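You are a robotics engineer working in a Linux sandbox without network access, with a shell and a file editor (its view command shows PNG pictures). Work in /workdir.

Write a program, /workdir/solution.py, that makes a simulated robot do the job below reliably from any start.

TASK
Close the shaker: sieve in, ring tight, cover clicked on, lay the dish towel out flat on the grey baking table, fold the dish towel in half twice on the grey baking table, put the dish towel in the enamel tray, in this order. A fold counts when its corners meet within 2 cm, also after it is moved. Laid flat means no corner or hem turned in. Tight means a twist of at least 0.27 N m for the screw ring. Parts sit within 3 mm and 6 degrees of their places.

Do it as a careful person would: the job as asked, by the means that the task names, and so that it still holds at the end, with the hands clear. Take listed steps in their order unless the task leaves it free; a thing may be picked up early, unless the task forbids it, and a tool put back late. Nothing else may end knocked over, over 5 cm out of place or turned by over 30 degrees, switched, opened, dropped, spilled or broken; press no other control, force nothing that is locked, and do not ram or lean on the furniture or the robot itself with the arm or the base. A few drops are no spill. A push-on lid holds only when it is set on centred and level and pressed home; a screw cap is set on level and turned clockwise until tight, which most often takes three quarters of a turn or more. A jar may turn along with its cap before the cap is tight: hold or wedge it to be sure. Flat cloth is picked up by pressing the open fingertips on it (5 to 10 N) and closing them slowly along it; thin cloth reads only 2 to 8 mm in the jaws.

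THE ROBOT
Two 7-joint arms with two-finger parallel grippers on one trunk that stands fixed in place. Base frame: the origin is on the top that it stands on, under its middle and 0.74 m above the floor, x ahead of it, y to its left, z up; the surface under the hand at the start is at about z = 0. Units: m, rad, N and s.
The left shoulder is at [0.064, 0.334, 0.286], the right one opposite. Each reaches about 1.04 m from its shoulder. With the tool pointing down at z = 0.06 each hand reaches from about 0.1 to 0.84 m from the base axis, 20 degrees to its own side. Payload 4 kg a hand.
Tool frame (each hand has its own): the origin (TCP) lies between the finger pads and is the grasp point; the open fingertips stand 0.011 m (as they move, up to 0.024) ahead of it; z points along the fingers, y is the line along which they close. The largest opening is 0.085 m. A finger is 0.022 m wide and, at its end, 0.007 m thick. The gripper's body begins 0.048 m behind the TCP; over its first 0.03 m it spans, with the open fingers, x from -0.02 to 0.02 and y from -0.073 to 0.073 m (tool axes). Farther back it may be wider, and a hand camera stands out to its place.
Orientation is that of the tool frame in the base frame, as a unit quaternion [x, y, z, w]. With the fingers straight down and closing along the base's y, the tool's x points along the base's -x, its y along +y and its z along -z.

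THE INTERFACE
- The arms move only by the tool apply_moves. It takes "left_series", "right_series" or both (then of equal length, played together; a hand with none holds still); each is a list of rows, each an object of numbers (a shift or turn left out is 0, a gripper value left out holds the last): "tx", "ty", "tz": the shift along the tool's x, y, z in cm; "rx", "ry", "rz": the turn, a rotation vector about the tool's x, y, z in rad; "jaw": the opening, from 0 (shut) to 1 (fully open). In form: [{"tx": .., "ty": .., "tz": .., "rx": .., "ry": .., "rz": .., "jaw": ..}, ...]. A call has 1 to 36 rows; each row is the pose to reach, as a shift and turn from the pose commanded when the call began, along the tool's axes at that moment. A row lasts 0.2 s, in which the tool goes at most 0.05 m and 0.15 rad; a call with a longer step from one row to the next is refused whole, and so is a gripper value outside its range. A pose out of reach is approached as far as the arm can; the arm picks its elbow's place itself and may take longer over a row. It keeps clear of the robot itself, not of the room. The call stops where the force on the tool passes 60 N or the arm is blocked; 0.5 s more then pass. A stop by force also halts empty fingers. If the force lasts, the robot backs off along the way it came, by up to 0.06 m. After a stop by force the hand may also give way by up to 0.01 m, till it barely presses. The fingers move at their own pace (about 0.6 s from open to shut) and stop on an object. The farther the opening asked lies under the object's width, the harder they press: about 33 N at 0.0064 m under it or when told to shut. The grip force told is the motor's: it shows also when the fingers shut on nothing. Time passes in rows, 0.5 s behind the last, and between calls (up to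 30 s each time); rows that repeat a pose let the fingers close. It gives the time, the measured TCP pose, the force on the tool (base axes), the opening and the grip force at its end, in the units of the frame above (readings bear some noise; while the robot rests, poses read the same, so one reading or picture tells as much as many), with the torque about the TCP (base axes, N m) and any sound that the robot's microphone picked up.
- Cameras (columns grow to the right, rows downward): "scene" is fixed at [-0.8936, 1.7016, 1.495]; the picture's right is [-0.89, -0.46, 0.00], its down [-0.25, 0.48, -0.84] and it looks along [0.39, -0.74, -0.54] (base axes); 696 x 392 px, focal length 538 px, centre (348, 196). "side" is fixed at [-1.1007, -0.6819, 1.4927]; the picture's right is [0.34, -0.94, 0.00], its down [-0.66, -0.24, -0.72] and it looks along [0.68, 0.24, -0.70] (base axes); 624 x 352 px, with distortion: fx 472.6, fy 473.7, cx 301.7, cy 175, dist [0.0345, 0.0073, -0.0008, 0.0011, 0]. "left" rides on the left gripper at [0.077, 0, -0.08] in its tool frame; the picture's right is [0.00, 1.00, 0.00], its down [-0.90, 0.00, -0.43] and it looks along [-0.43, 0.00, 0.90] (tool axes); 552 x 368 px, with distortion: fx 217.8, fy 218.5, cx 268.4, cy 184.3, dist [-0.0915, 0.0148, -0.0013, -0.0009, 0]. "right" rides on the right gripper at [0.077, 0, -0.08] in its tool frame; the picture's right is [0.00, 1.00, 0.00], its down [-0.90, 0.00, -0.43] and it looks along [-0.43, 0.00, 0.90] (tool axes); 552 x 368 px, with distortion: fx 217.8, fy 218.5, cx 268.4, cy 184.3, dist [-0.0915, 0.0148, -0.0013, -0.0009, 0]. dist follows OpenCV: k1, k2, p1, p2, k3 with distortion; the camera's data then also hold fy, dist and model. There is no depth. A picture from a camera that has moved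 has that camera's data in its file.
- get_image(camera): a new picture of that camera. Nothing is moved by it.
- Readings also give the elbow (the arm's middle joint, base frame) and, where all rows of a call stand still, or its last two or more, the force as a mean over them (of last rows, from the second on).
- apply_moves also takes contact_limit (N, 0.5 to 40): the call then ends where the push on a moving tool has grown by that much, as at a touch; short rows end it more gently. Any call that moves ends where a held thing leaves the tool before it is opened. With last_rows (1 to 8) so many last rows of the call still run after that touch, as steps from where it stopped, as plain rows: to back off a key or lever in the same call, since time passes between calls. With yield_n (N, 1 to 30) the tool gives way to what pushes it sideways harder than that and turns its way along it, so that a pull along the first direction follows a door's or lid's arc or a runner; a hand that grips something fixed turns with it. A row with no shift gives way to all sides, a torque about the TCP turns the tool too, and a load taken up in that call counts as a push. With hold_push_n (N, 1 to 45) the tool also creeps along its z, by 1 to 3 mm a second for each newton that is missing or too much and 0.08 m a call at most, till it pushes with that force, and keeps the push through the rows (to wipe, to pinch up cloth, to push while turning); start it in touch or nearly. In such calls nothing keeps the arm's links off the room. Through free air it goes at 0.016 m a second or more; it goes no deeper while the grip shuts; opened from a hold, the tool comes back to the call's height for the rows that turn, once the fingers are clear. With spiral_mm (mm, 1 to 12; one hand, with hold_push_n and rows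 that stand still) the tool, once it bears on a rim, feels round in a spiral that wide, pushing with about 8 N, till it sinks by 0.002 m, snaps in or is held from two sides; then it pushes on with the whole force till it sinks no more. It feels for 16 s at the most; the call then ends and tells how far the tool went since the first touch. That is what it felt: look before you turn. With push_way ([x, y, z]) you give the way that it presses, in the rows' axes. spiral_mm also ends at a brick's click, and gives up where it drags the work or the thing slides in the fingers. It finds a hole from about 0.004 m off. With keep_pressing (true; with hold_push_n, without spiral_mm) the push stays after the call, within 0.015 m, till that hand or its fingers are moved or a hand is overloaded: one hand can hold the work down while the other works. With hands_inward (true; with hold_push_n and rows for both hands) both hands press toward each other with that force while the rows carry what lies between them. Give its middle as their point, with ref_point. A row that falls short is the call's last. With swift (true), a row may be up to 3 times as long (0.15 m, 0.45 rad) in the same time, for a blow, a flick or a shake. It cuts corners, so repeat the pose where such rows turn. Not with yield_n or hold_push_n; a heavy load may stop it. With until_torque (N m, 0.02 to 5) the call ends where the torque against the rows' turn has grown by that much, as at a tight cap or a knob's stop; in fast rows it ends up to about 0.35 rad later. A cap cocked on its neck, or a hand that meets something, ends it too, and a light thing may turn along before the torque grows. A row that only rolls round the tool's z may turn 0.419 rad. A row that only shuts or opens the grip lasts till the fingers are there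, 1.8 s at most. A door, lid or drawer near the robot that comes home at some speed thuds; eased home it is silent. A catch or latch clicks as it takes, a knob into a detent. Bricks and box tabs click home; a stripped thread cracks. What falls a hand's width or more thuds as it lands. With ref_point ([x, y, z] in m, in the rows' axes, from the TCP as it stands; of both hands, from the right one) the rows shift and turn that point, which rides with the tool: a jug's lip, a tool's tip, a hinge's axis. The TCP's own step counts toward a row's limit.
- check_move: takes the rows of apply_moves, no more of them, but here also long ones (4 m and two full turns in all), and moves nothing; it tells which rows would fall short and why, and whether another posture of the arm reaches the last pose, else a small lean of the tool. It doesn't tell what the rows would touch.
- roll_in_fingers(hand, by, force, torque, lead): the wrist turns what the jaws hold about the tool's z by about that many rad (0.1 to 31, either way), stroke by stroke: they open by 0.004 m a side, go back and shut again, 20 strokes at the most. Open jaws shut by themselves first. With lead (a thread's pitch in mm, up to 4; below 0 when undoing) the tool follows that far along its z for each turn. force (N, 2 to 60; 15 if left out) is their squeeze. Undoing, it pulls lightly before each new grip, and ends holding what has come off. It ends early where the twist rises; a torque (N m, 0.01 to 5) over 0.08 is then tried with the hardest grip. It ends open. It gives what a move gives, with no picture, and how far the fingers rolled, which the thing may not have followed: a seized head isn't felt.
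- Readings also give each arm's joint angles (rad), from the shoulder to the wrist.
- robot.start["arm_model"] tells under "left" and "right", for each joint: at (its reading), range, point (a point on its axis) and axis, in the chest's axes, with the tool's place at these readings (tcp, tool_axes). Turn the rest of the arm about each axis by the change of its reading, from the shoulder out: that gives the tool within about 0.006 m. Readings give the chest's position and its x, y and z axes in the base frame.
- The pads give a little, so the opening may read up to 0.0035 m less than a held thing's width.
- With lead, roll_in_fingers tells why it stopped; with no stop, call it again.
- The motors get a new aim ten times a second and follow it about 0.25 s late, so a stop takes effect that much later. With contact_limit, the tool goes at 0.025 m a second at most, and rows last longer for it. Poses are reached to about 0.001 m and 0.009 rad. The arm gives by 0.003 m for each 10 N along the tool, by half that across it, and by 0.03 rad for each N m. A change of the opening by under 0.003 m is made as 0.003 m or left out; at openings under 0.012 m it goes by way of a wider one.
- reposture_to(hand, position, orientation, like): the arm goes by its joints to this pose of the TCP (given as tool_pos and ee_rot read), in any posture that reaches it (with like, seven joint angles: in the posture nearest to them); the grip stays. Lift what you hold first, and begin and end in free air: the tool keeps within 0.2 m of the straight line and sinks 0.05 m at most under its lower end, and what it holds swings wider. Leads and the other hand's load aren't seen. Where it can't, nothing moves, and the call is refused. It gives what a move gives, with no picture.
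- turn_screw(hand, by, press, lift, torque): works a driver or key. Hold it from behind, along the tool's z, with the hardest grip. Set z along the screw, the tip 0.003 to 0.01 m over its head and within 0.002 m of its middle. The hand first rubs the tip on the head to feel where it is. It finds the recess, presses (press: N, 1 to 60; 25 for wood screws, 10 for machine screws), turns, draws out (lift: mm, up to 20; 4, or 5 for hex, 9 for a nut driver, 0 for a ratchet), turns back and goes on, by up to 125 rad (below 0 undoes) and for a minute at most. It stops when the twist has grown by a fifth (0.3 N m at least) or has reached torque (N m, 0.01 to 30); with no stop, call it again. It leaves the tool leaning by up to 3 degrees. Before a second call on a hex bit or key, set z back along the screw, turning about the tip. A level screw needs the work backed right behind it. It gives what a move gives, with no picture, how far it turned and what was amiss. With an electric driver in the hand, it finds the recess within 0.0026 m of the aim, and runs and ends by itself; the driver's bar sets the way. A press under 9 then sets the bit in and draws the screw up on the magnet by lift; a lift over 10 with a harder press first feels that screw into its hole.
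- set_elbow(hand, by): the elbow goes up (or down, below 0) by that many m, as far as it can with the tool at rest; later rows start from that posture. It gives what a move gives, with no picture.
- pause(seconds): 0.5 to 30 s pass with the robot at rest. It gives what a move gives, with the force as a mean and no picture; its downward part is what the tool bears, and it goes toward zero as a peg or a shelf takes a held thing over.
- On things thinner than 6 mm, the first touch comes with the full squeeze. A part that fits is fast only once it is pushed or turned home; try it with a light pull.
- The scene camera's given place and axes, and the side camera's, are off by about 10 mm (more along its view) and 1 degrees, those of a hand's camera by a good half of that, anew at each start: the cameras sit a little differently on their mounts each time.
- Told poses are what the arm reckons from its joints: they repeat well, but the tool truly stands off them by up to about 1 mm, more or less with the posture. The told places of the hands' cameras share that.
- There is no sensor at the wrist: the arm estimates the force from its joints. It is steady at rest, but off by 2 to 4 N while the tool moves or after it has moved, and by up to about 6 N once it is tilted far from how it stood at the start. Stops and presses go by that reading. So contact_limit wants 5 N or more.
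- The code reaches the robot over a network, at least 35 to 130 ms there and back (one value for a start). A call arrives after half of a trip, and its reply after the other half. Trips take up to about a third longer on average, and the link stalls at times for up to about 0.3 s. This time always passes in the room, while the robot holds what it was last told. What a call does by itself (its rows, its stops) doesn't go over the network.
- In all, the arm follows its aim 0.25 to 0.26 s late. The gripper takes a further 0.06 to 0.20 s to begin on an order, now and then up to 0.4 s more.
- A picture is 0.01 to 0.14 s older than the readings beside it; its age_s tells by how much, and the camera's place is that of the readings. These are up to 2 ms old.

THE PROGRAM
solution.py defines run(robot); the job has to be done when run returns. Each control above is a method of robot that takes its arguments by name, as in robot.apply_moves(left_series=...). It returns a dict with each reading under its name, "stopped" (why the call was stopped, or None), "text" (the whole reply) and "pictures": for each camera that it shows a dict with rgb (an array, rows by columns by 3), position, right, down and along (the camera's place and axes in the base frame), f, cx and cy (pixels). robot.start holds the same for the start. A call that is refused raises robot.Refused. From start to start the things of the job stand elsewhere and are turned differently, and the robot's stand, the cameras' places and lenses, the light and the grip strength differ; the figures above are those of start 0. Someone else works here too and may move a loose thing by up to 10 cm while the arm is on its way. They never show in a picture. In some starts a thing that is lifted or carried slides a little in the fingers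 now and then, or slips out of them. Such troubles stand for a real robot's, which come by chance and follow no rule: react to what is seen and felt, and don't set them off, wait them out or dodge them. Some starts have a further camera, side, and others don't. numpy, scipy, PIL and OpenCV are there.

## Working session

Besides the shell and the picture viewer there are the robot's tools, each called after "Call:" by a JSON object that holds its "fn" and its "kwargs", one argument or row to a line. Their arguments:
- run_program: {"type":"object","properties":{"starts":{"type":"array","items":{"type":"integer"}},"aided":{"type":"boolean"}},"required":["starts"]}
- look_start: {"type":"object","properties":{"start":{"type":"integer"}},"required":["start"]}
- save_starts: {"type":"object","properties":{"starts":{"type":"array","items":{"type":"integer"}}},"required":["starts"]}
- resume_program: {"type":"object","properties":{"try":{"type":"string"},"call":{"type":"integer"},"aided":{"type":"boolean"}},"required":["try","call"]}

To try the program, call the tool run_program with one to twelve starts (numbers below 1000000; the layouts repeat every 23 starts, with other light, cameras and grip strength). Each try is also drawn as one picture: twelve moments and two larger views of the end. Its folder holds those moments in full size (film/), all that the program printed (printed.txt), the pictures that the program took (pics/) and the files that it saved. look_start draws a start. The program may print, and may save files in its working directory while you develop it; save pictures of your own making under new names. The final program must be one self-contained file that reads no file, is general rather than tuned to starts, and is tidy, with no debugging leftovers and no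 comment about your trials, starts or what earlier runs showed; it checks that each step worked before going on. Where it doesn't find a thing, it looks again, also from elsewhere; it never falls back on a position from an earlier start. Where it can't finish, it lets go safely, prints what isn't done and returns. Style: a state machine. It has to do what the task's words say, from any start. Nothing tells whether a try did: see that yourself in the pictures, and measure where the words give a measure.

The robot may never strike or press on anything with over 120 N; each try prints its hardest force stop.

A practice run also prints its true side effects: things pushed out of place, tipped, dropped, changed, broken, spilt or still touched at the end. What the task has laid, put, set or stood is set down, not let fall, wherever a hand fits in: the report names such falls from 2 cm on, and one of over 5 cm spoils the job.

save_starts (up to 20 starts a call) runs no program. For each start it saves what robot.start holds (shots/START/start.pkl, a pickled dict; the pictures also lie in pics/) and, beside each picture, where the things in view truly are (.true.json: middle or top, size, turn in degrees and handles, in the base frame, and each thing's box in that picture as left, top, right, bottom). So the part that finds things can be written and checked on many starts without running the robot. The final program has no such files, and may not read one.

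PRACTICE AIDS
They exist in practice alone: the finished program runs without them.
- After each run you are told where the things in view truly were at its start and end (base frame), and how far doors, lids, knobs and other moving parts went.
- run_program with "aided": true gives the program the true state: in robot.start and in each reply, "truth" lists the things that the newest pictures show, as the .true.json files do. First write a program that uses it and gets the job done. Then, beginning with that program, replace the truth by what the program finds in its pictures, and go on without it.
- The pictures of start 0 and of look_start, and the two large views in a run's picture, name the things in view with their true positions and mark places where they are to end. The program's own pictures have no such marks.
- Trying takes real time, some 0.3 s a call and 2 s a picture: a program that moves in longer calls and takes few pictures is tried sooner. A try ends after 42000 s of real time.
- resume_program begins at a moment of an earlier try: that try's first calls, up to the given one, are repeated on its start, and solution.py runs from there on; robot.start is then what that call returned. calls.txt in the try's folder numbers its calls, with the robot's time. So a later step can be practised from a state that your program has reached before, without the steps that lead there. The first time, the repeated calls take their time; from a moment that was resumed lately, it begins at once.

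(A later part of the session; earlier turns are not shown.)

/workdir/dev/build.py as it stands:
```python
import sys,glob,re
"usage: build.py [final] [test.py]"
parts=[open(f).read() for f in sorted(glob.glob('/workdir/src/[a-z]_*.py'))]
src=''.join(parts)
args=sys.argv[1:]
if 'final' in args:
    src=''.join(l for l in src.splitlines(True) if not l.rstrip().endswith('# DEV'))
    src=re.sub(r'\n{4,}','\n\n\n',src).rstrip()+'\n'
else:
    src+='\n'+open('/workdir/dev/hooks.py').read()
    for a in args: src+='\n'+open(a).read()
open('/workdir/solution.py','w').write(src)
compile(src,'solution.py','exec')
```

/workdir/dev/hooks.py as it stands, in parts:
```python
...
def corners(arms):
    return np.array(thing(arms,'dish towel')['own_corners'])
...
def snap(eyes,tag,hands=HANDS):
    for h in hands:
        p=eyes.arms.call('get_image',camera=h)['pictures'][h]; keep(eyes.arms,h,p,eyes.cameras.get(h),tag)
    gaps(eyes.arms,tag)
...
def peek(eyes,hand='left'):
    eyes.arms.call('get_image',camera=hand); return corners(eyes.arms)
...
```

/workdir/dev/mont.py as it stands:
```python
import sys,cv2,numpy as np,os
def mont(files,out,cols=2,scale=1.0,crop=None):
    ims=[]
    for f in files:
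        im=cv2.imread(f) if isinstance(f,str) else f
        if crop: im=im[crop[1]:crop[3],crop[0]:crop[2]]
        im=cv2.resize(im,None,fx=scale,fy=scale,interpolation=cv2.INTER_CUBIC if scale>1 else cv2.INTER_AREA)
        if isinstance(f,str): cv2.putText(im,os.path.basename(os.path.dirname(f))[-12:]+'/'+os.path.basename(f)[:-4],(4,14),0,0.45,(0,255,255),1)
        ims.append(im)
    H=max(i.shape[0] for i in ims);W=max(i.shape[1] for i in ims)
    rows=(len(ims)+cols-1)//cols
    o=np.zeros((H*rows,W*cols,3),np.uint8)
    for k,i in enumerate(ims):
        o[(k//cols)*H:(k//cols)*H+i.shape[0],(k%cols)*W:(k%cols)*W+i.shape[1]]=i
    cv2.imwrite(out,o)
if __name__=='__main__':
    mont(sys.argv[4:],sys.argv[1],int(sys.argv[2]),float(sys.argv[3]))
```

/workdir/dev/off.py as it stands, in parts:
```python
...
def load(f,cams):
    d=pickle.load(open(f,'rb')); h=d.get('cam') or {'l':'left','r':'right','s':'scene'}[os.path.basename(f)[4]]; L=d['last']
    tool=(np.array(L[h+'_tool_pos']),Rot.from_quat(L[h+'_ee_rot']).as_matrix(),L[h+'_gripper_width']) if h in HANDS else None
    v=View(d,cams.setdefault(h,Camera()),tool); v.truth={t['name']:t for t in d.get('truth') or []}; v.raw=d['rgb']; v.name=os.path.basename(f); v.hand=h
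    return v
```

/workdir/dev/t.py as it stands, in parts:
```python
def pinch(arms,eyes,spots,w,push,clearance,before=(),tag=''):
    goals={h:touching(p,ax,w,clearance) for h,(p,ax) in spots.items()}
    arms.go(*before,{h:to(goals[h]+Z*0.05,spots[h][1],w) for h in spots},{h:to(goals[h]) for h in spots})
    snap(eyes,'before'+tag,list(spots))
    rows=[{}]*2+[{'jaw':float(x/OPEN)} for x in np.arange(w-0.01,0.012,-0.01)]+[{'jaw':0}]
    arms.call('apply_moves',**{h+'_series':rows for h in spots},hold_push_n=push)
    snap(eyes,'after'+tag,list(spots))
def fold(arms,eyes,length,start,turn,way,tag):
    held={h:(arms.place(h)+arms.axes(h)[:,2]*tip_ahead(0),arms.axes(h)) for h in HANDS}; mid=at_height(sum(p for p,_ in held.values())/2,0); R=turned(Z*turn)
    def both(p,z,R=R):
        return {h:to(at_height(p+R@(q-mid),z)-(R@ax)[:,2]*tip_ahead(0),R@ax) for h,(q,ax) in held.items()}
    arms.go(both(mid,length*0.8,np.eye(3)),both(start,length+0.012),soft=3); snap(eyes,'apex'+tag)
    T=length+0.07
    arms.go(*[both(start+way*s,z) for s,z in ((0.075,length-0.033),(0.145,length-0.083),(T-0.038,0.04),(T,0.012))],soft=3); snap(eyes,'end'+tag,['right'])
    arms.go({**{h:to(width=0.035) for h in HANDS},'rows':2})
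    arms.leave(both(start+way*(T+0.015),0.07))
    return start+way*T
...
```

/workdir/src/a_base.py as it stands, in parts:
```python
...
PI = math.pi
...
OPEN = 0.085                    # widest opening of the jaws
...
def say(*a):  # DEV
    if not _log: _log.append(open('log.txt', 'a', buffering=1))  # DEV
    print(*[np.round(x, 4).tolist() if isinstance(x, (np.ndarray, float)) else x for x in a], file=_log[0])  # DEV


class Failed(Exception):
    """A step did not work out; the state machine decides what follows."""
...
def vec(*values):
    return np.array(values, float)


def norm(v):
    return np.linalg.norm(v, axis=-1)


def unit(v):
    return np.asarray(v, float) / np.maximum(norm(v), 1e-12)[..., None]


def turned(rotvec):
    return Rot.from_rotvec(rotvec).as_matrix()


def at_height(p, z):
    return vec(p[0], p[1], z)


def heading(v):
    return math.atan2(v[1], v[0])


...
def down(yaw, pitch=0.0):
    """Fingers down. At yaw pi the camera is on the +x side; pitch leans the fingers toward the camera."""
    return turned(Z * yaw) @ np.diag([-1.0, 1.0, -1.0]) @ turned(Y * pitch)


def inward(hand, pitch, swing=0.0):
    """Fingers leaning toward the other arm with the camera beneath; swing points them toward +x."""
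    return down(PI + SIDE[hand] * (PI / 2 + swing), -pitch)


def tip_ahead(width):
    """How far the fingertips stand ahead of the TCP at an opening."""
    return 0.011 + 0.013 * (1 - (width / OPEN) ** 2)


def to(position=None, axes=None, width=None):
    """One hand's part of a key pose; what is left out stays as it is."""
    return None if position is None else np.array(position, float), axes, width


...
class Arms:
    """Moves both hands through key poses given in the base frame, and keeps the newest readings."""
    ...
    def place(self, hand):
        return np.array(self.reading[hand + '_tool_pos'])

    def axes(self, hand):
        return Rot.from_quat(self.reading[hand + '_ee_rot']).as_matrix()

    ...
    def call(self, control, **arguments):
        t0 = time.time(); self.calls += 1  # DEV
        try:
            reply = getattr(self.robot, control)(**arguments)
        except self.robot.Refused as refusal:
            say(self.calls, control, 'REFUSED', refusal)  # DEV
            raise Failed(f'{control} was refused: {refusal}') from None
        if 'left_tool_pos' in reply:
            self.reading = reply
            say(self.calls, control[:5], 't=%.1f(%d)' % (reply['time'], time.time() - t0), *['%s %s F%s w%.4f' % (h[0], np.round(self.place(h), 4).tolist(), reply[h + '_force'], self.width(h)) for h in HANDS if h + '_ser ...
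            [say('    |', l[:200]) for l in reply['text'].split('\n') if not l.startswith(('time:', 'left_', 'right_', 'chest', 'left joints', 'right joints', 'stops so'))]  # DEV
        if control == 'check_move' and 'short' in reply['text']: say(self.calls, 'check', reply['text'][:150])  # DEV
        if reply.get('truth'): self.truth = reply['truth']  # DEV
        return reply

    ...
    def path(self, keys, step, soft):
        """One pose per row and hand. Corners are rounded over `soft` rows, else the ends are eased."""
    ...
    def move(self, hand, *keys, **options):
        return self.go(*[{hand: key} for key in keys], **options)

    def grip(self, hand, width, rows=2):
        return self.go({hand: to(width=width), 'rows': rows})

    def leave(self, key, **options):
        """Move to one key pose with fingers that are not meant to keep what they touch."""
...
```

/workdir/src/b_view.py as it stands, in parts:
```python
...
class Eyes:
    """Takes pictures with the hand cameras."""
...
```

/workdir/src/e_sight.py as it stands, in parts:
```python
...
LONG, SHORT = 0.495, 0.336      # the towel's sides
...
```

```bash
cd /workdir; grep -av " pic " runs/038*/log.txt | cut -c1-170; ls runs/038*/*.png | tr '\n' ' ' | sed 's/runs.038_start0.//g'
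```

```text
2 apply t=104.4(10) l [0.3128, -0.0011, 0.0237] F[1.0, -1.0, 2.2] w0.0461 r [0.6128, -0.0101, 0.0247] F[-0.8, 0.1, 0.6] w0.0464
GAPS before1 (627 -261 1) (637 233 1) (301 244 1) (291 -233 13) 01:494 32:477 03:337 12:336 02:601 13:580 1.0
5 apply t=107.5(26) l [0.314, -0.0024, 0.0258] F[0.0, 0.2, 9.9] w0.0024 r [0.6166, -0.0094, 0.0264] F[-0.5, -0.3, 10.3] w0.0024
GAPS after1 (636 -237 1) (639 214 1) (299 225 1) (299 -219 12) 01:451 32:444 03:337 12:340 02:571 13:550 0.91
8 apply t=110.2(21) l [0.2915, 0.0787, 0.2797] F[-0.4, -0.4, 0.5] w0.0024 r [0.5926, 0.0819, 0.2758] F[0.3, -0.1, 0.1] w0.0024
GAPS apex1 (619 86 27) (610 89 25) (272 85 23) (285 60 35) 01:9 32:30 03:335 12:338 02:347 13:326 0.06
11 apply t=113.3(33) l [0.2929, -0.239, 0.0358] F[-0.2, 0.5, 0.9] w0.0024 r [0.5938, -0.2363, 0.0366] F[-1.0, 0.2, 2.6] w0.0024
GAPS end1 (625 -22 1) (617 -13 1) (274 -7 4) (295 -30 1) 01:12 32:31 03:330 12:343 02:351 13:322 0.49
13 apply t=114.7(8) l [0.2929, -0.2387, 0.0356] F[-0.3, 0.8, 1.3] w0.0355 r [0.5941, -0.2365, 0.0354] F[-0.3, 0.1, 0.6] w0.0355
14 apply t=115.6(2) l [0.291, -0.2541, 0.0939] F[-0.3, 1.1, 0.4] w0.0355 r [0.5925, -0.251, 0.0944] F[-1.3, 0.1, 0.2] w0.0355
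15 apply t=119.0(7) l [0.4702, 0.0101, 0.2003] F[0.0, 0.2, 0.6] w0.0851 r [0.4712, -0.2503, 0.1999] F[-0.9, 1.3, 0.6] w0.0848
GAPS top1 (624 -21 1) (616 -12 1) (274 -7 3) (294 -30 1) 01:12 32:30 03:330 12:342 02:350 13:322 0.5
18 apply t=121.2(6) l [0.441, -0.034, 0.0215] F[0.1, -0.4, -0.1] w0.0664 r [0.4379, -0.2267, 0.0218] F[-0.5, -0.2, 0.6] w0.0659
GAPS before2 (624 -21 1) (616 -12 1) (275 -7 3) (295 -30 1) 01:12 32:30 03:329 12:341 02:349 13:321 0.5
21 apply t=125.8(41) l [0.4415, -0.0364, 0.027] F[-2.1, 0.6, 11.4] w0.0120 r [0.4395, -0.2259, 0.0261] F[0.9, -1.2, 10.6] w0.0120
GAPS after2 (604 -21 1) (590 -10 1) (301 -11 2) (321 -35 1) 01:17 32:31 03:283 12:289 02:303 13:270 0.42
24 apply t=128.4(25) l [0.2892, -0.0239, 0.1977] F[0.7, 0.3, 1.0] w0.0115 r [0.2904, -0.2163, 0.2013] F[-0.3, 0.0, -0.6] w0.0112
GAPS apex2 (424 -169 1) (314 -14 19) (281 -7 35) (274 -139 1) 01:190 32:136 03:152 12:37 02:218 13:132 0.17
27 apply t=131.1(33) l [0.5281, -0.0252, 0.0362] F[-0.6, 0.2, 0.8] w0.0115 r [0.5279, -0.2143, 0.0358] F[-1.9, 0.5, 1.8] w0.0115
GAPS end2 (465 -171 1) (379 -11 2) (387 0 3) (285 -189 1) 01:181 32:214 03:180 12:13 02:187 13:201 0.32
29 apply t=132.3(12) l [0.5279, -0.0252, 0.0359] F[-0.7, 0.2, 0.9] w0.0347 r [0.5277, -0.2139, 0.0349] F[-1.3, 0.5, 0.5] w0.0355
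30 apply t=133.4(7) l [0.5431, -0.0251, 0.0952] F[-0.8, -0.2, 1.4] w0.0347 r [0.5436, -0.215, 0.0947] F[-0.6, 0.9, 1.1] w0.0355
31 apply t=135.4(4) l [0.4393, 0.1008, 0.2001] F[0.6, -0.4, 0.7] w0.0848 r [0.4388, -0.2003, 0.1591] F[-0.8, 0.2, -0.4] w0.0848
GAPS top2 (464 -171 1) (379 -11 2) (387 1 3) (285 -189 1) 01:181 32:215 03:179 12:14 02:188 13:201 0.35
34 apply t=137.3(8) r [0.5193, -0.2144, 0.0315] F[-0.9, -0.2, 2.1] w0.0499
GAPS before3 (464 -171 1) (379 -11 2) (387 1 3) (285 -189 1) 01:181 32:215 03:179 12:14 02:188 13:201 0.35
36 apply t=145.7(90) r [0.5207, -0.214, 0.0275] F[-0.5, 0.7, 7.8] w0.0035
GAPS after3 (469 -174 1) (394 -14 2) (404 -5 3) (294 -197 1) 01:176 32:221 03:176 12:13 02:181 13:208 0.33
38 apply t=150.5(39) r [0.0336, -0.6262, 0.0406] F[0.3, 0.0, 3.6] w0.0032
GAPS tray (188 -425 23) (301 -579 6) (277 -569 7) (148 -424 24) 01:191 32:194 03:40 12:26 02:170 13:218 0.33
40 apply t=151.9(10) r [0.0337, -0.6261, 0.0407] F[0.0, -0.4, 1.4] w0.0352
41 apply t=152.9(5) r [0.0352, -0.6253, 0.0997] F[0.2, 0.4, 0.7] w0.0352
42 apply t=155.1(4) r [0.1568, -0.5754, 0.22] F[-0.9, -0.2, -0.1] w0.0851
GAPS top3 (192 -424 14) (304 -580 6) (280 -570 7) (151 -422 17) 01:192 32:196 03:41 12:26 02:170 13:220 0.34
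film.png p003rbefore1.png p004lbefore1.png p006rafter1.png p007lafter1.png p009lapex1.png p010rapex1.png p012rend1.png p016ltop1.png p017rtop1.png p019lbefore2.png p020rbefore2.png p022lafter2.png p023rafter2.png p025lapex2.png p026rapex2.png p028rend2.png p032ltop2.png p033rtop2.png p035rbefore3.png p037rafter3.png p039rtray.png p043rtop3.png 
```

```bash
cd /workdir && python3 dev/mont.py /tmp/m.png 4 0.9 runs/038_start0/p0{06,07,09,10,16,17,19,20,22,23,25,26}*.png
```

```text
(no output)
```

View /tmp/m.png

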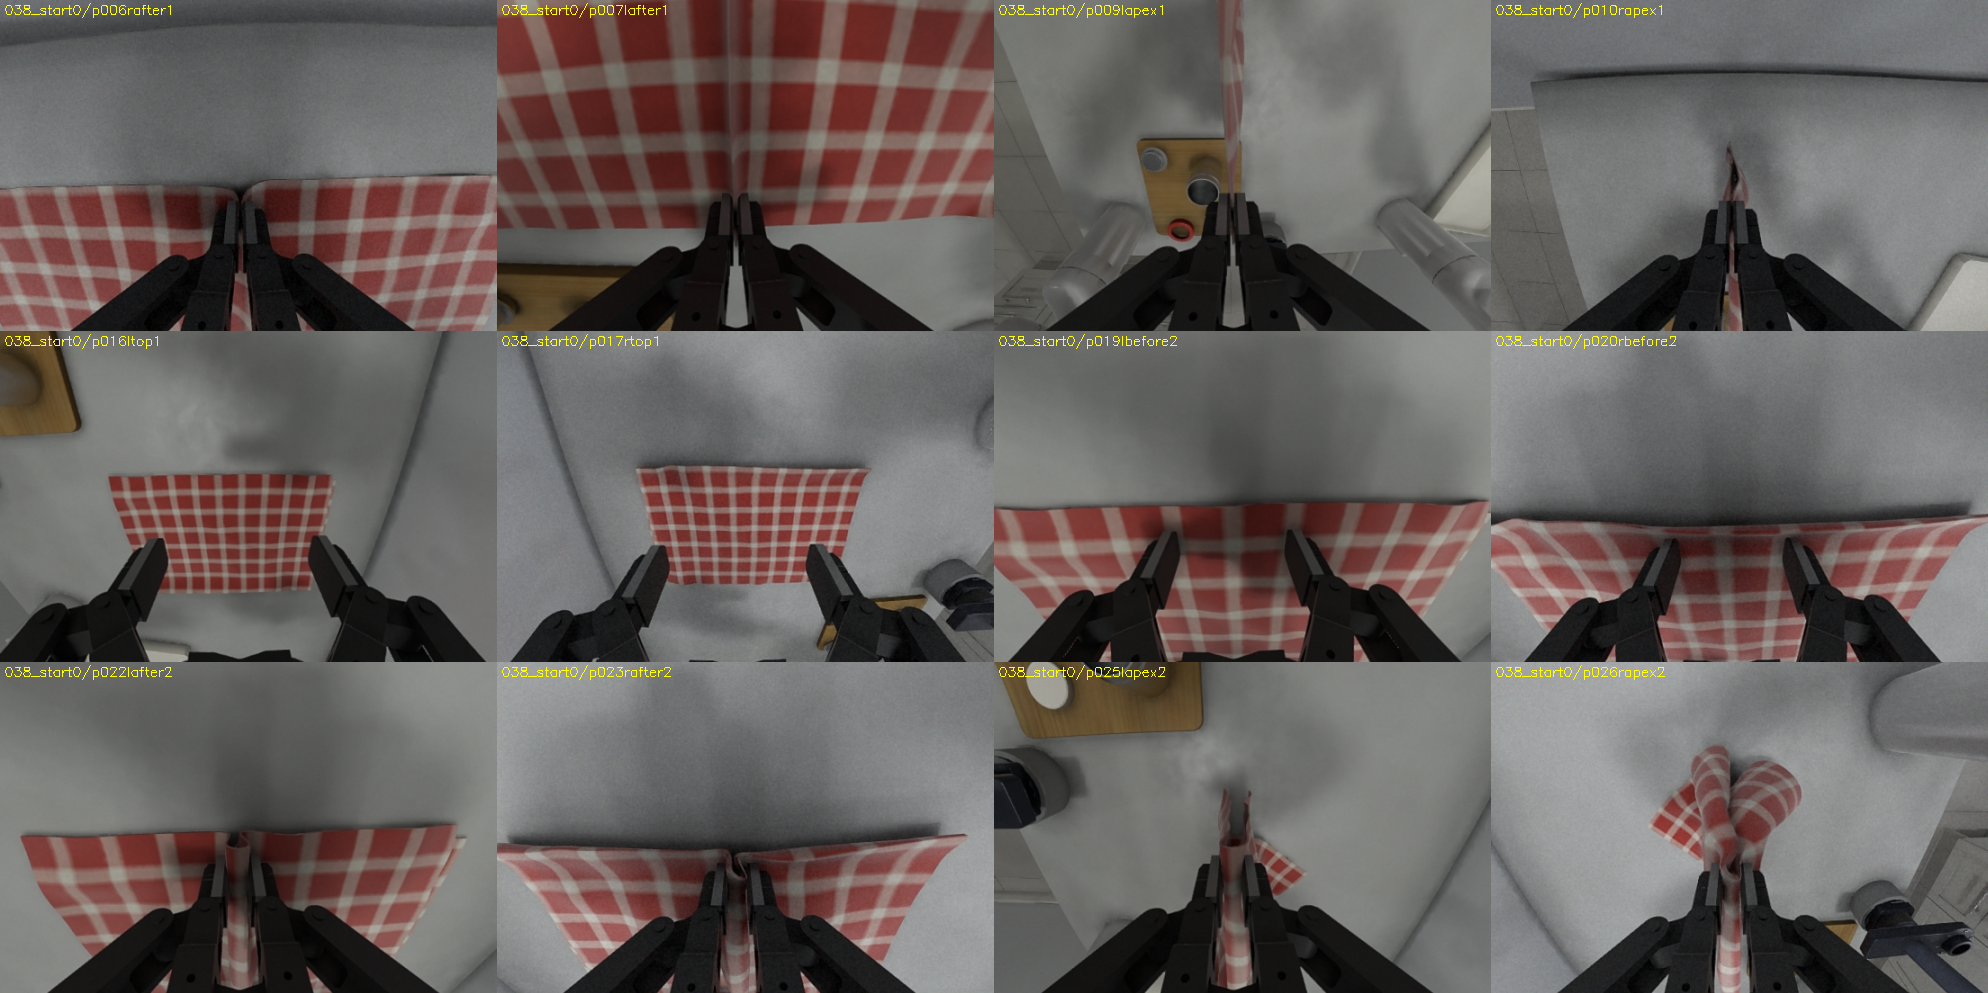

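```bash
cd /workdir && python3 - <<'E'
import sys; sys.path.insert(0,'dev')
from mont import mont
import glob
fs=[glob.glob(p)[0] for p in ('runs/038_start0/p022*.png','runs/038_start0/p023*.png','runs/038_start0/p025*.png','runs/018_start0/p020l*.png','runs/019_start0/p018l*.png','runs/019_start0/p019r*.png')]
mont(fs,'/tmp/m.png',3,4,(188,130,348,300))
E
```

```text
(no output)
```

View /tmp/m.png

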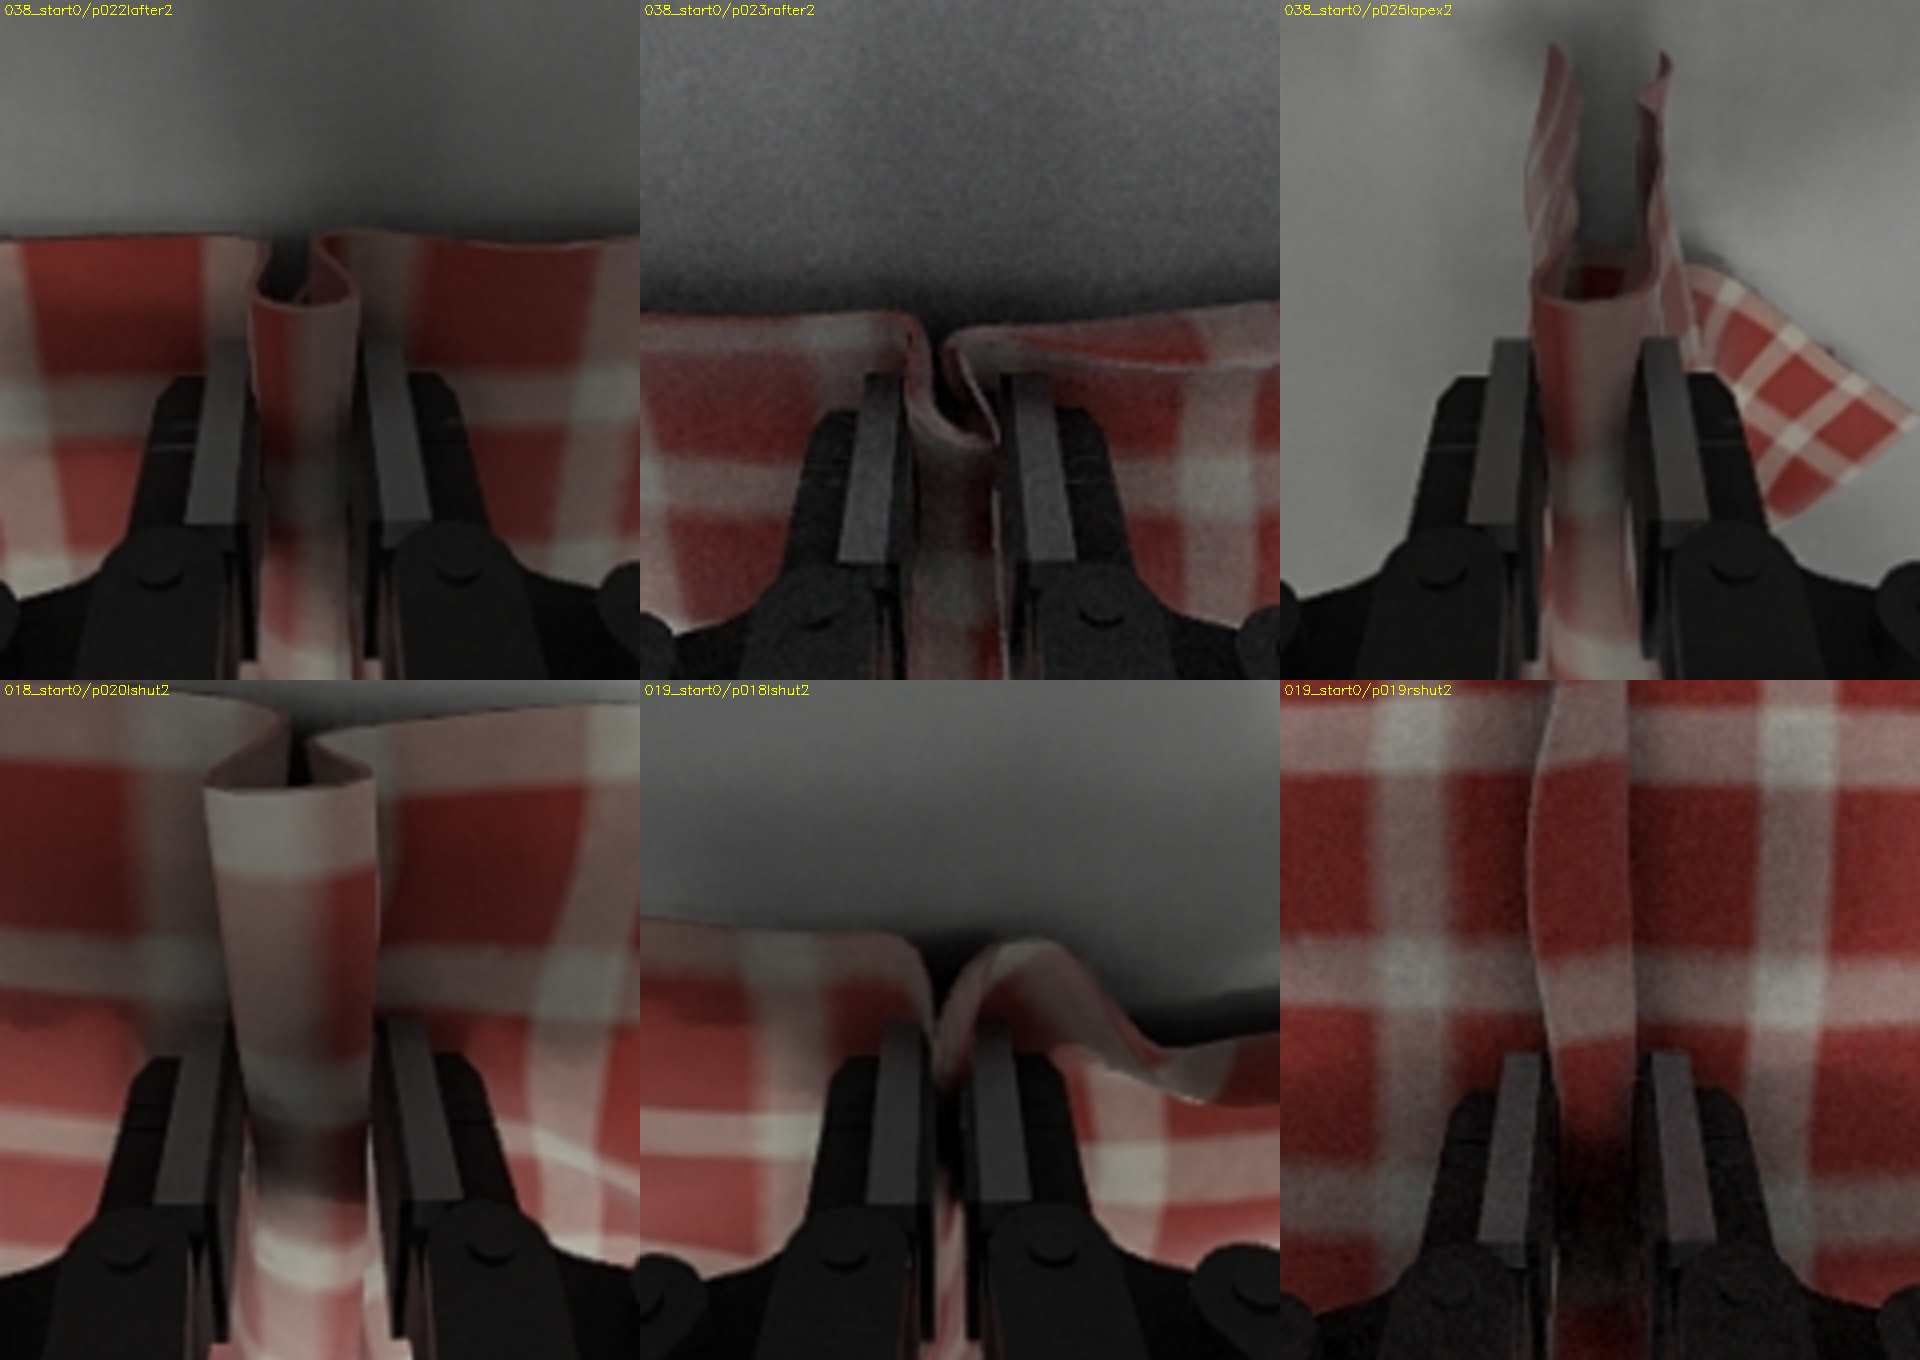

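```bash
cd /workdir && sed -n '/^def run/,$p' runs/015_start0/solution.py | tail -12 | cut -c1-260; grep -av "pic p0..[rs]" runs/015_start0/log.txt | tail -12 | cut -c1-210; sed -n '/^def run/,$p' runs/020_start0/solution.py | cut -c1-200 | head -16;  grep -a "pic p0..l" runs/016_start0/log.txt | cut -c1-200
```

```text
    b.go(at(0.465,0.21),at(0.57,0.22)); snap('apex')
    b.go(at(0.55,0.175),at(0.47,0.10),at(0.40,0.05),at(0.37,0.036)); snap('end')
    b.go({h:A(jaw=0.3) for h in G},{h:A() for h in G})
    b.go(at(0.36,0.08)|{h:A([0.36,G[h][1],0.08]) for h in G},{h:A([0.45,SG[h]*0.24,0.2],inward(h,0),1) for h in G}); snap('top')
    c=b.corners(); c[:,2]=0
    e=unit(c[1]+c[2]-c[0]-c[3]); d=np.array([-e[1],e[0],0]); g=c.mean(0)+d*0.082
    R=down(math.atan2(e[1],e[0])+PI/2,0.0); G={'right':g}
    b.go({'left':A([0.42,0.40,0.2]),'right':A(g+Z*0.12,R,w/0.085)},{'right':A(g+Z*(tip_ahead(w)+0.008))})
    b.raw(right_series=[{}]*2+[{'jaw':0.35},{'jaw':0.25},{'jaw':0.15},{'jaw':0}],hold_push_n=8); snap('shut')
    b.go({'right':A(g+Z*0.30,jaw=0),'left':A([0.50,0.30,0.2],inward('left',1.2))}); snap('apex'); b.pic('left','apex'); b.pic('side','apex')
    b.go({'right':A(g-e*0.02+Z*0.255)},{'right':A(g-e*0.12+Z*0.13)},{'right':A(g-e*0.23+Z*0.05)},{'right':A(g-e*0.26+Z*0.04)}); snap('end')
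    b.go({'right':A(jaw=0.3)},{'right':A()}); b.go({'right':A(g-e*0.27+Z*0.09)},{'right':A(g-e*0.13-X*0.05+Z*0.2,jaw=1)}); snap('top')
9 go t=114.4(28) l [0.37, 0.214, 0.035] F[0.8, 0.8, 2.6] w0.0029 g13 r [0.37, -0.22, 0.036] F[-0.1, 0.5, 1.3] w0.0024 g12
10 pic p010lend {'top_z': 0.03, 'own_corners': [[0.523, -0.256, 0.002], [0.519, 0.24, 0.001], [0.51, 0.246, 0.001], [0.501, -0.235, 0.001]], 'lies_open': 0.49}
12 go t=116.0(14) l [0.37, 0.214, 0.035] F[0.6, 0.6, 1.8] w0.0256 g0 r [0.37, -0.22, 0.036] F[-0.3, 0.4, 1.0] w0.0256 g0
13 go t=117.8(9) l [0.45, 0.241, 0.2] F[0.4, 0.4, 0.7] w0.0851 g0 r [0.45, -0.24, 0.2] F[-0.9, 0.2, 0.4] w0.0851 g0
14 pic p014ltop {'top_z': 0.02, 'own_corners': [[0.523, -0.256, 0.001], [0.52, 0.239, 0.001], [0.511, 0.246, 0.001], [0.501, -0.235, 0.001]], 'lies_open': 0.5}
16 go t=121.6(14) l [0.421, 0.4, 0.201] F[0.1, -0.6, -0.1] w0.0851 g0 r [0.431, -0.002, 0.028] F[-0.4, -0.5, 0.2] w0.0403 g0
17 raw t=128.9(73) r [0.433, -0.001, 0.026] F[-0.2, -1.4, 7.9] w0.0035 g8
19 go t=131.8(27) l [0.5, 0.3, 0.199] F[0.6, 1.4, -2.5] w0.0851 g0 r [0.431, -0.001, 0.296] F[-2.1, 0.4, -0.1] w0.0024 g4
21 pic p021lapex {'top_z': 0.284, 'own_corners': [[0.435, -0.021, 0.027], [0.403, 0.007, 0.039], [0.371, 0.037, 0.001], [0.421, -0.054, 0.001]], 'lies_open': 0.13}
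23 go t=135.1(33) r [0.43, -0.262, 0.041] F[0.0, 0.5, 0.4] w0.0024 g4
25 go t=137.1(18) r [0.43, -0.262, 0.041] F[0.5, 0.2, 0.2] w0.0256 g0
26 go t=139.3(7) r [0.381, -0.13, 0.2] F[-1.1, -0.5, 0.5] w0.0848 g0
def run(robot):
    b=Bot(robot); Z=np.array([0,0,1.])
    S={h:b.pose(h) for h in SG}; m=sum(p for p,_ in S.values())/2; u=S['left'][0]-S['right'][0]; a=math.atan2(u[1],u[0])
    at=lambda x,y,z,a=0,k=1:{h:A(np.array([x,y,z])+rz(a)@(S[h][0]-m)*k,rz(a)@S[h][1],0) for h in SG}
    for name,rows in (('wait',[{'jaw':0}]*3),('lift',[{'tz':-0.4,'jaw':0}]*3),('yaw',[{'rz':0.12,'jaw':0},{'rz':0,'jaw':0},{'rz':-0.12,'jaw':0},{'jaw':0}]),('roll',[{'rx':0.1,'jaw':0},{'jaw':0},{'rx':
        b.say(name); r=b.raw(right_series=rows)
        if r['right_gripper_width']<0.006: break
    b.snap('shut2')
    t=PI/2-a; k=1
    b.go(at(m[0],m[1],0.06),soft=2); b.snap('low2')
    b.go(at(m[0],m[1],0.275),at(0.645,0,0.275,t),soft=4); b.snap('apex2')
    b.go(*[at(x,0,z,t) for x,z in((0.57,0.23),(0.50,0.18),(0.41,0.095),(0.36,0.055),(0.335,0.038))],soft=3); b.snap('end2')
    b.go({h:A(jaw=0.35) for h in SG},{h:A() for h in SG})
    b.go({h:A(b.pose(h)[0]+[-0.012,0,0.05]) for h in SG},{'left':A([0.42,0.2,0.18],inward('left',0.3),1),'right':A([0.42,-0.06,0.18],down(1.5*PI,0.3),1)}); b.snap('top2'); b.gaps('fold2')
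4 pic p004lshut {'top_z': 0.036, 'own_corners': [[0.526, -0.219, 0.004], [0.525, 0.2, 0.001], [0.517, 0.208, 0.001], [0.506, -0.199, 0.001]], 'lies_open': 0.44}
7 pic p007lhalf {'top_z': 0.153, 'own_corners': [[0.528, -0.147, 0.004], [0.53, 0.136, 0.001], [0.521, 0.145, 0.001], [0.507, -0.128, 0.001]], 'lies_open': 0.3}
10 pic p010lapex {'top_z': 0.306, 'own_corners': [[0.559, 0.103, 0.064], [0.545, 0.097, 0.072], [0.546, 0.098, 0.06], [0.551, 0.064, 0.057]], 'lies_open': 0.06}
14 pic p014lend {'top_z': 0.045, 'own_corners': [[0.548, 0.101, 0.001], [0.513, 0.107, 0.001], [0.533, 0.098, 0.001], [0.54, 0.07, 0.001]], 'lies_open': 0.24}
18 pic p018ltop {'top_z': 0.023, 'own_corners': [[0.548, 0.101, 0.001], [0.514, 0.107, 0.001], [0.533, 0.098, 0.001], [0.541, 0.07, 0.001]], 'lies_open': 0.26}
```

```bash
cd /workdir && for r in 013 014; do echo == $r; sed -n '/^def run/,$p' runs/${r}_start0/solution.py | cut -c1-230 | tail -13; grep -a "pic p0..l" runs/${r}_start0/log.txt | cut -c1-170; done; grep -a "pic p018" runs/015_start0/log.txt | cut -c1-200; python3 - <<'E'
import pickle
for f in ('p016l','p032l'):
    d=pickle.load(open('/workdir/runs/038_start0/%s.pkl'%f,'rb')); print([t for t in d['truth'] if t['name']=='dish towel'])
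d=pickle.load(open('/workdir/runs/021_start0/p015ltop2.pkl','rb')); print([t for t in d['truth'] if t['name']=='dish towel'])
E
```

```text
== 013
    E={'left':G['left']+d*(D-0.022-0.035),'right':G['right']+d*(D-0.03-0.008)-e*0.0}
    R={'left':down(yaw+PI),'right':down(yaw+PI/2,0.15)}
    def snap(n):
        for h in G: b.pic(h,n)
    b.go({'right':A([0.5,-0.24,0.15],R['right'])})
    b.go({h:A(G[h]+Z*0.08,R[h],w/0.085) for h in G},{h:A(G[h]+Z*(tip_ahead(w)+0.004)) for h in G})
    b.raw(**{h+'_series':[{}]*2+[{'jaw':0.15},{'jaw':0}] for h in G},hold_push_n=7); snap('shut')
    R['right']=down(yaw+PI/2)
    b.go({h:A(G[h]+d*0.03+Z*0.06,jaw=0) for h in G},{h:A((G[h]+E[h])/2+Z*0.14,R[h]) for h in G}); snap('apex')
    b.go({h:A(E[h]-d*0.04+Z*0.075) for h in G},{h:A(E[h]+Z*0.035) for h in G}); snap('end')
    b.go({h:A(jaw=0.3) for h in G},{h:A() for h in G}); snap('open')
    b.go({h:A(E[h]+d*0.02+Z*0.05) for h in G},{h:A(E[h]+d*0.02+Z*0.11) for h in G}); snap('free')
    b.go({'left':A([0.42,0.25,0.22],jaw=1),'right':A([0.42,-0.15,0.22],inward('right',0.0),1)}); snap('top')
5 pic p005lshut {'top_z': 0.014, 'own_corners': [[0.629, -0.237, 0.001], [0.646, 0.225, 0.001], [0.305, 0.245, 0.001], [0.298, -0.239, 0.012]], 'lies_open': 0.97}
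== 014
    E={h:G[h]+d*(D-0.03-0.012) for h in G}
    R={h:down(yaw+PI/2,0.15) for h in G}
    def snap(n):
        for h in G: b.pic(h,n)
    b.go({h:A([0.5,SG[h]*0.23,0.15],R[h]) for h in G},{h:A(G[h]+Z*0.08,R[h],w/0.085) for h in G},{h:A(G[h]+Z*(tip_ahead(w)+0.004)) for h in G})
    b.raw(**{h+'_series':[{}]*2+[{'jaw':0.35},{'jaw':0.25},{'jaw':0.15}] for h in G},hold_push_n=7); snap('near')
    b.raw(**{h+'_series':[{'jaw':0}] for h in G}); snap('shut')
    R={h:down(yaw+PI/2) for h in G}
    b.go({h:A(G[h]+d*0.03+Z*0.06,jaw=0) for h in G},{h:A((G[h]+E[h])/2+Z*0.14,R[h]) for h in G}); snap('apex')
    b.go({h:A(E[h]-d*0.04+Z*0.075) for h in G},{h:A(E[h]+Z*0.037) for h in G}); snap('end')
    b.go({h:A(jaw=0.3) for h in G},{h:A() for h in G}); snap('open')
    b.go({h:A(E[h]+d*0.02+Z*0.05) for h in G},{h:A(E[h]+d*0.02+Z*0.11) for h in G}); snap('free')
    b.go({h:A([0.36,SG[h]*0.15,0.22],jaw=1) for h in G}); snap('top')
4 pic p004lnear {'top_z': 0.014, 'own_corners': [[0.621, -0.258, 0.001], [0.637, 0.224, 0.001], [0.305, 0.247, 0.001], [0.307, -0.239, 0.012]], 'lies_open': 0.96}
7 pic p007lshut {'top_z': 0.015, 'own_corners': [[0.617, -0.25, 0.001], [0.636, 0.223, 0.001], [0.306, 0.247, 0.001], [0.309, -0.24, 0.012]], 'lies_open': 0.95}
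10 pic p010lapex {'top_z': 0.126, 'own_corners': [[0.476, -0.25, 0.1], [0.461, 0.22, 0.09], [0.306, 0.247, 0.001], [0.306, -0.239, 0.012]], 'lies_open': 0.52}
13 pic p013lend {'top_z': 0.028, 'own_corners': [[0.337, -0.25, 0.012], [0.323, 0.233, 0.005], [0.303, 0.248, 0.001], [0.294, -0.24, 0.011]], 'lies_open': 0.42}
16 pic p016lopen {'top_z': 0.025, 'own_corners': [[0.339, -0.254, 0.004], [0.323, 0.232, 0.004], [0.303, 0.248, 0.001], [0.292, -0.238, 0.011]], 'lies_open': 0.42}
19 pic p019lfree {'top_z': 0.025, 'own_corners': [[0.331, -0.252, 0.005], [0.323, 0.232, 0.004], [0.303, 0.248, 0.001], [0.291, -0.238, 0.011]], 'lies_open': 0.42}
22 pic p022ltop {'top_z': 0.025, 'own_corners': [[0.331, -0.252, 0.005], [0.323, 0.232, 0.004], [0.303, 0.248, 0.001], [0.291, -0.238, 0.011]], 'lies_open': 0.42}
18 pic p018rshut {'top_z': 0.026, 'own_corners': [[0.516, -0.241, 0.004], [0.511, 0.227, 0.001], [0.502, 0.239, 0.001], [0.496, -0.222, 0.001]], 'lies_open': 0.46}
[{'name': 'dish towel', 'centre': [0.447, -0.131, 0.002], 'corners': [[0.274, -0.007, 0.003], [0.274, -0.252, 0.016], [0.617, -0.25, 0.001], [0.616, -0.012, 0.001]], 'top_z': 0.017, 'own_corners': [[0.624, -0.021, 0.001], [0.616, -0.012, 0.001], [0.274, -0.007, 0.003], [0.294, -0.03, 0.001]], 'lies_open': 0.5}]
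[{'name': 'dish towel', 'centre': [0.442, -0.162, 0.007], 'corners': [[0.387, 0.001, 0.003], [0.362, -0.274, 0.014], [0.552, -0.238, 0.021], [0.55, 0.001, 0.001]], 'top_z': 0.044, 'own_corners': [[0.464, -0.171, 0.001], [0.379, -0.011, 0.002], [0.387, 0.001, 0.003], [0.285, -0.189, 0.001]], 'lies_open': 0.35}]
[{'name': 'dish towel', 'centre': [0.419, -0.023, 0.004], 'corners': [[0.279, -0.078, 0.013], [0.528, -0.117, 0.005], [0.55, 0.039, 0.003], [0.312, 0.081, 0.003]], 'top_z': 0.033, 'own_corners': [[0.528, -0.117, 0.005], [0.532, -0.114, 0.001], [0.511, -0.128, 0.001], [0.496, -0.12, 0.016]], 'lies_open': 0.26}]
```

```bash
cd /workdir && sed -i "s/'%s %s F%s w%.4f' % (h\[0\], np.round(self.place(h), 4).tolist(), reply\[h + '_force'\], self.width(h))/'%s %s F%s w%.4f g%d' % (h[0], np.round(self.place(h), 4).tolist(), reply[h + '_force'], self.width(h), reply[h + '_gripper_force'])/" src/a_base.py && grep -n "g%d" src/a_base.py | cut -c1-60; sed -n 84,90p runs/038_start0/calls.txt | cut -c1-120
python3 - <<'E'
s=open('dev/t.py').read()
head=s[:s.index('def run')].replace("-(R@ax)[:,2]*tip_ahead(0),R@ax)","-(R@ax)[:,2]*tip_ahead(0),R@ax,width)").replace("def both(p,z,R=R):","def both(p,z,R=R,width=0):").replace("both(start+way*(T+0.015),0.07)","both(start+way*(T+0.015),0.07,width=None)").replace("snap(eyes,'apex'+tag)\n","snap(eyes,'apex'+tag)\n    c=corners(arms)\n    if norm(c[0]-c[1])>0.06: raise Failed('fell')\n")
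open('dev/fold_head.py','w').write(head)
E
cat > dev/fold_tail.py <<'E'
def carry(arms,eyes):
    p=at_height(arms.place('right'),0)-X*0.015; ax=arms.axes('right')
    arms.leave({'left':to((0.44,0.1,0.2),inward('left',0),OPEN),'right':to((0.44,-0.2,0.16),inward('right',0),OPEN)}); snap(eyes,'top2')
    pinch(arms,eyes,{'right':(p-X*0.01,ax)},0.046,8,0.012,(),'3')
    centre=vec(0.156,-0.574,0); yaw=math.radians(-13); R=turned(Z*yaw); E=centre-R@vec(0.106,0.078,0); d=R@unit(vec(0.23,0.162,0)); T=turned(Z*(yaw-PI/2))
    arms.move('right',to(at_height(arms.place('right'),0.06)+vec(0.01,-0.02,0),None,0),to(at_height(E+d*0.44,0.07),turned(Z*(yaw-PI/2)*0.5)@ax),to(at_height(E+d*0.25,0.078),turned(Z*(yaw-PI/2)*0.85)@ax),to(at_height(E+d*0.03,0.07),T@ax),to(at_height(E,0.04)),soft=3); snap(eyes,'tray',['right'])
    arms.grip('right',0.035); arms.leave({'right':to(at_height(E,0.1))}); arms.leave({'right':to(at_height(centre,0.22),None,OPEN)}); snap(eyes,'top3',['right'])
def start(robot):
    arms=Arms(robot); eyes=Eyes(arms)
    c=peek(eyes); c[:,2]=0
    u=unit(c[1]-c[2]); v=np.cross(Z,u); mid=(c[1]+c[2])/2; hem=mid+v*min(0,(c[0]-c[1])@v); crease=vec(0.4455,-0.251,0); a=heading(u)
    return arms,eyes,u,v,hem,crease,a
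E
cat > /tmp/r.py <<'E'
def run(robot):
    arms,eyes,u,v,hem,crease,a=start(robot)
    spots={'left':(hem-v*0.012+u*0.002,down(a+1.5*PI)),'right':(crease+v*0.018,down(a+0.5*PI))}
    try:
        pinch(arms,eyes,spots,0.047,10,0.006,(),'2')
        fold(arms,eyes,SHORT/2,vec(0.29,-0.12,0),-a,X,'2')
        carry(arms,eyes)
    except Failed as e: say('FAILED',e)
E
cat dev/fold_head.py dev/fold_tail.py /tmp/r.py > dev/t.py; python3 dev/build.py dev/t.py
```

```text
168:            say(self.calls, control[:5], 't=%.1f(%d)' % 
84 119.0 s apply_moves
85 119.0 s get_image
86 119.1 s get_image
87 121.2 s apply_moves
88 121.3 s get_image
89 121.3 s get_image
90 125.8 s apply_moves
```

Call:
{"fn": "resume_program", "kwargs": {
  "try": "038_start0",
  "call": 86,
  "aided": true
}}

```text
start 0: the program ran to its end; ended at 127 s after 10 calls; force stops 0; side effects: dish towel is still touched; picture: runs/039_start0/film.png
truly, at the start (base frame, m): sieve top middle [0.218, 0.227, 0.022], turned -108.0 degrees; screw ring middle [0.04, 0.197, 0.02], turned 28.0 degrees; dust cover middle [0.08, 0.115, 0.019], turned -90.0 degrees; dish towel middle [0.241, -0.214, 0.027], its own corners [[0.339, -0.291, 0.001], [0.203, -0.223, 0.001], [0.115, -0.237, 0.003], [0.339, -0.244, 0.043]], 16% lying open; grey baking table top [0.33, -0.23, 0.0], turned 90.0 degrees; towel tray top [0.156, -0.574, 0.004], turned -103.0 degrees; enamel tray middle [0.156, -0.574, 0.014], turned -103.0 degrees
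truly, at the end (base frame, m): sieve top middle [0.218, 0.227, 0.022], turned -108.0 degrees; screw ring middle [0.04, 0.197, 0.02], turned 28.0 degrees; dust cover middle [0.08, 0.115, 0.019], turned -90.0 degrees; dish towel middle [0.292, -0.137, 0.089], its own corners [[0.361, -0.062, 0.001], [0.299, -0.006, 0.021], [0.266, 0.008, 0.029], [0.305, -0.094, 0.001]], 13% lying open; grey baking table top [0.33, -0.23, 0.0], turned 90.0 degrees; towel tray top [0.156, -0.574, 0.004], turned -103.0 degrees; shaker can middle [0.195, 0.125, 0.055], turned -90.0 degrees; small drying board middle [0.135, 0.16, 0.006], turned -90.0 degrees; enamel tray middle [0.156, -0.574, 0.014], turned -103.0 degrees
```

```bash
cd /workdir; grep -av " pic " runs/039*/log.txt | cut -c1-170
```

```text
2 apply t=120.9(5) l [0.4469, -0.0309, 0.0257] F[-0.3, 0.7, 0.5] w0.0472 g0 r [0.4452, -0.2329, 0.0247] F[-1.0, 0.9, 0.7] w0.0467 g0
GAPS before2 (624 -21 1) (616 -12 1) (274 -7 4) (294 -30 1) 01:12 32:30 03:330 12:342 02:350 13:322 0.51
5 apply t=124.6(32) l [0.4478, -0.0319, 0.0267] F[-1.4, 0.5, 10.8] w0.0024 g32 r [0.4471, -0.2323, 0.026] F[0.3, 0.0, 8.6] w0.0045 g32
GAPS after2 (616 -25 1) (598 -13 2) (296 -6 4) (308 -33 1) 01:21 32:29 03:308 12:302 02:320 13:290 0.46
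8 apply t=127.1(15) l [0.2883, -0.0179, 0.1985] F[-0.1, 0.3, 0.4] w0.0024 g32 r [0.2906, -0.2208, 0.2011] F[1.5, 0.6, 0.3] w0.0045 g32
GAPS apex2 (361 -62 1) (299 -6 21) (267 8 29) (305 -94 1) 01:85 32:112 03:64 12:35 02:120 13:90 0.12
FAILED fell
```

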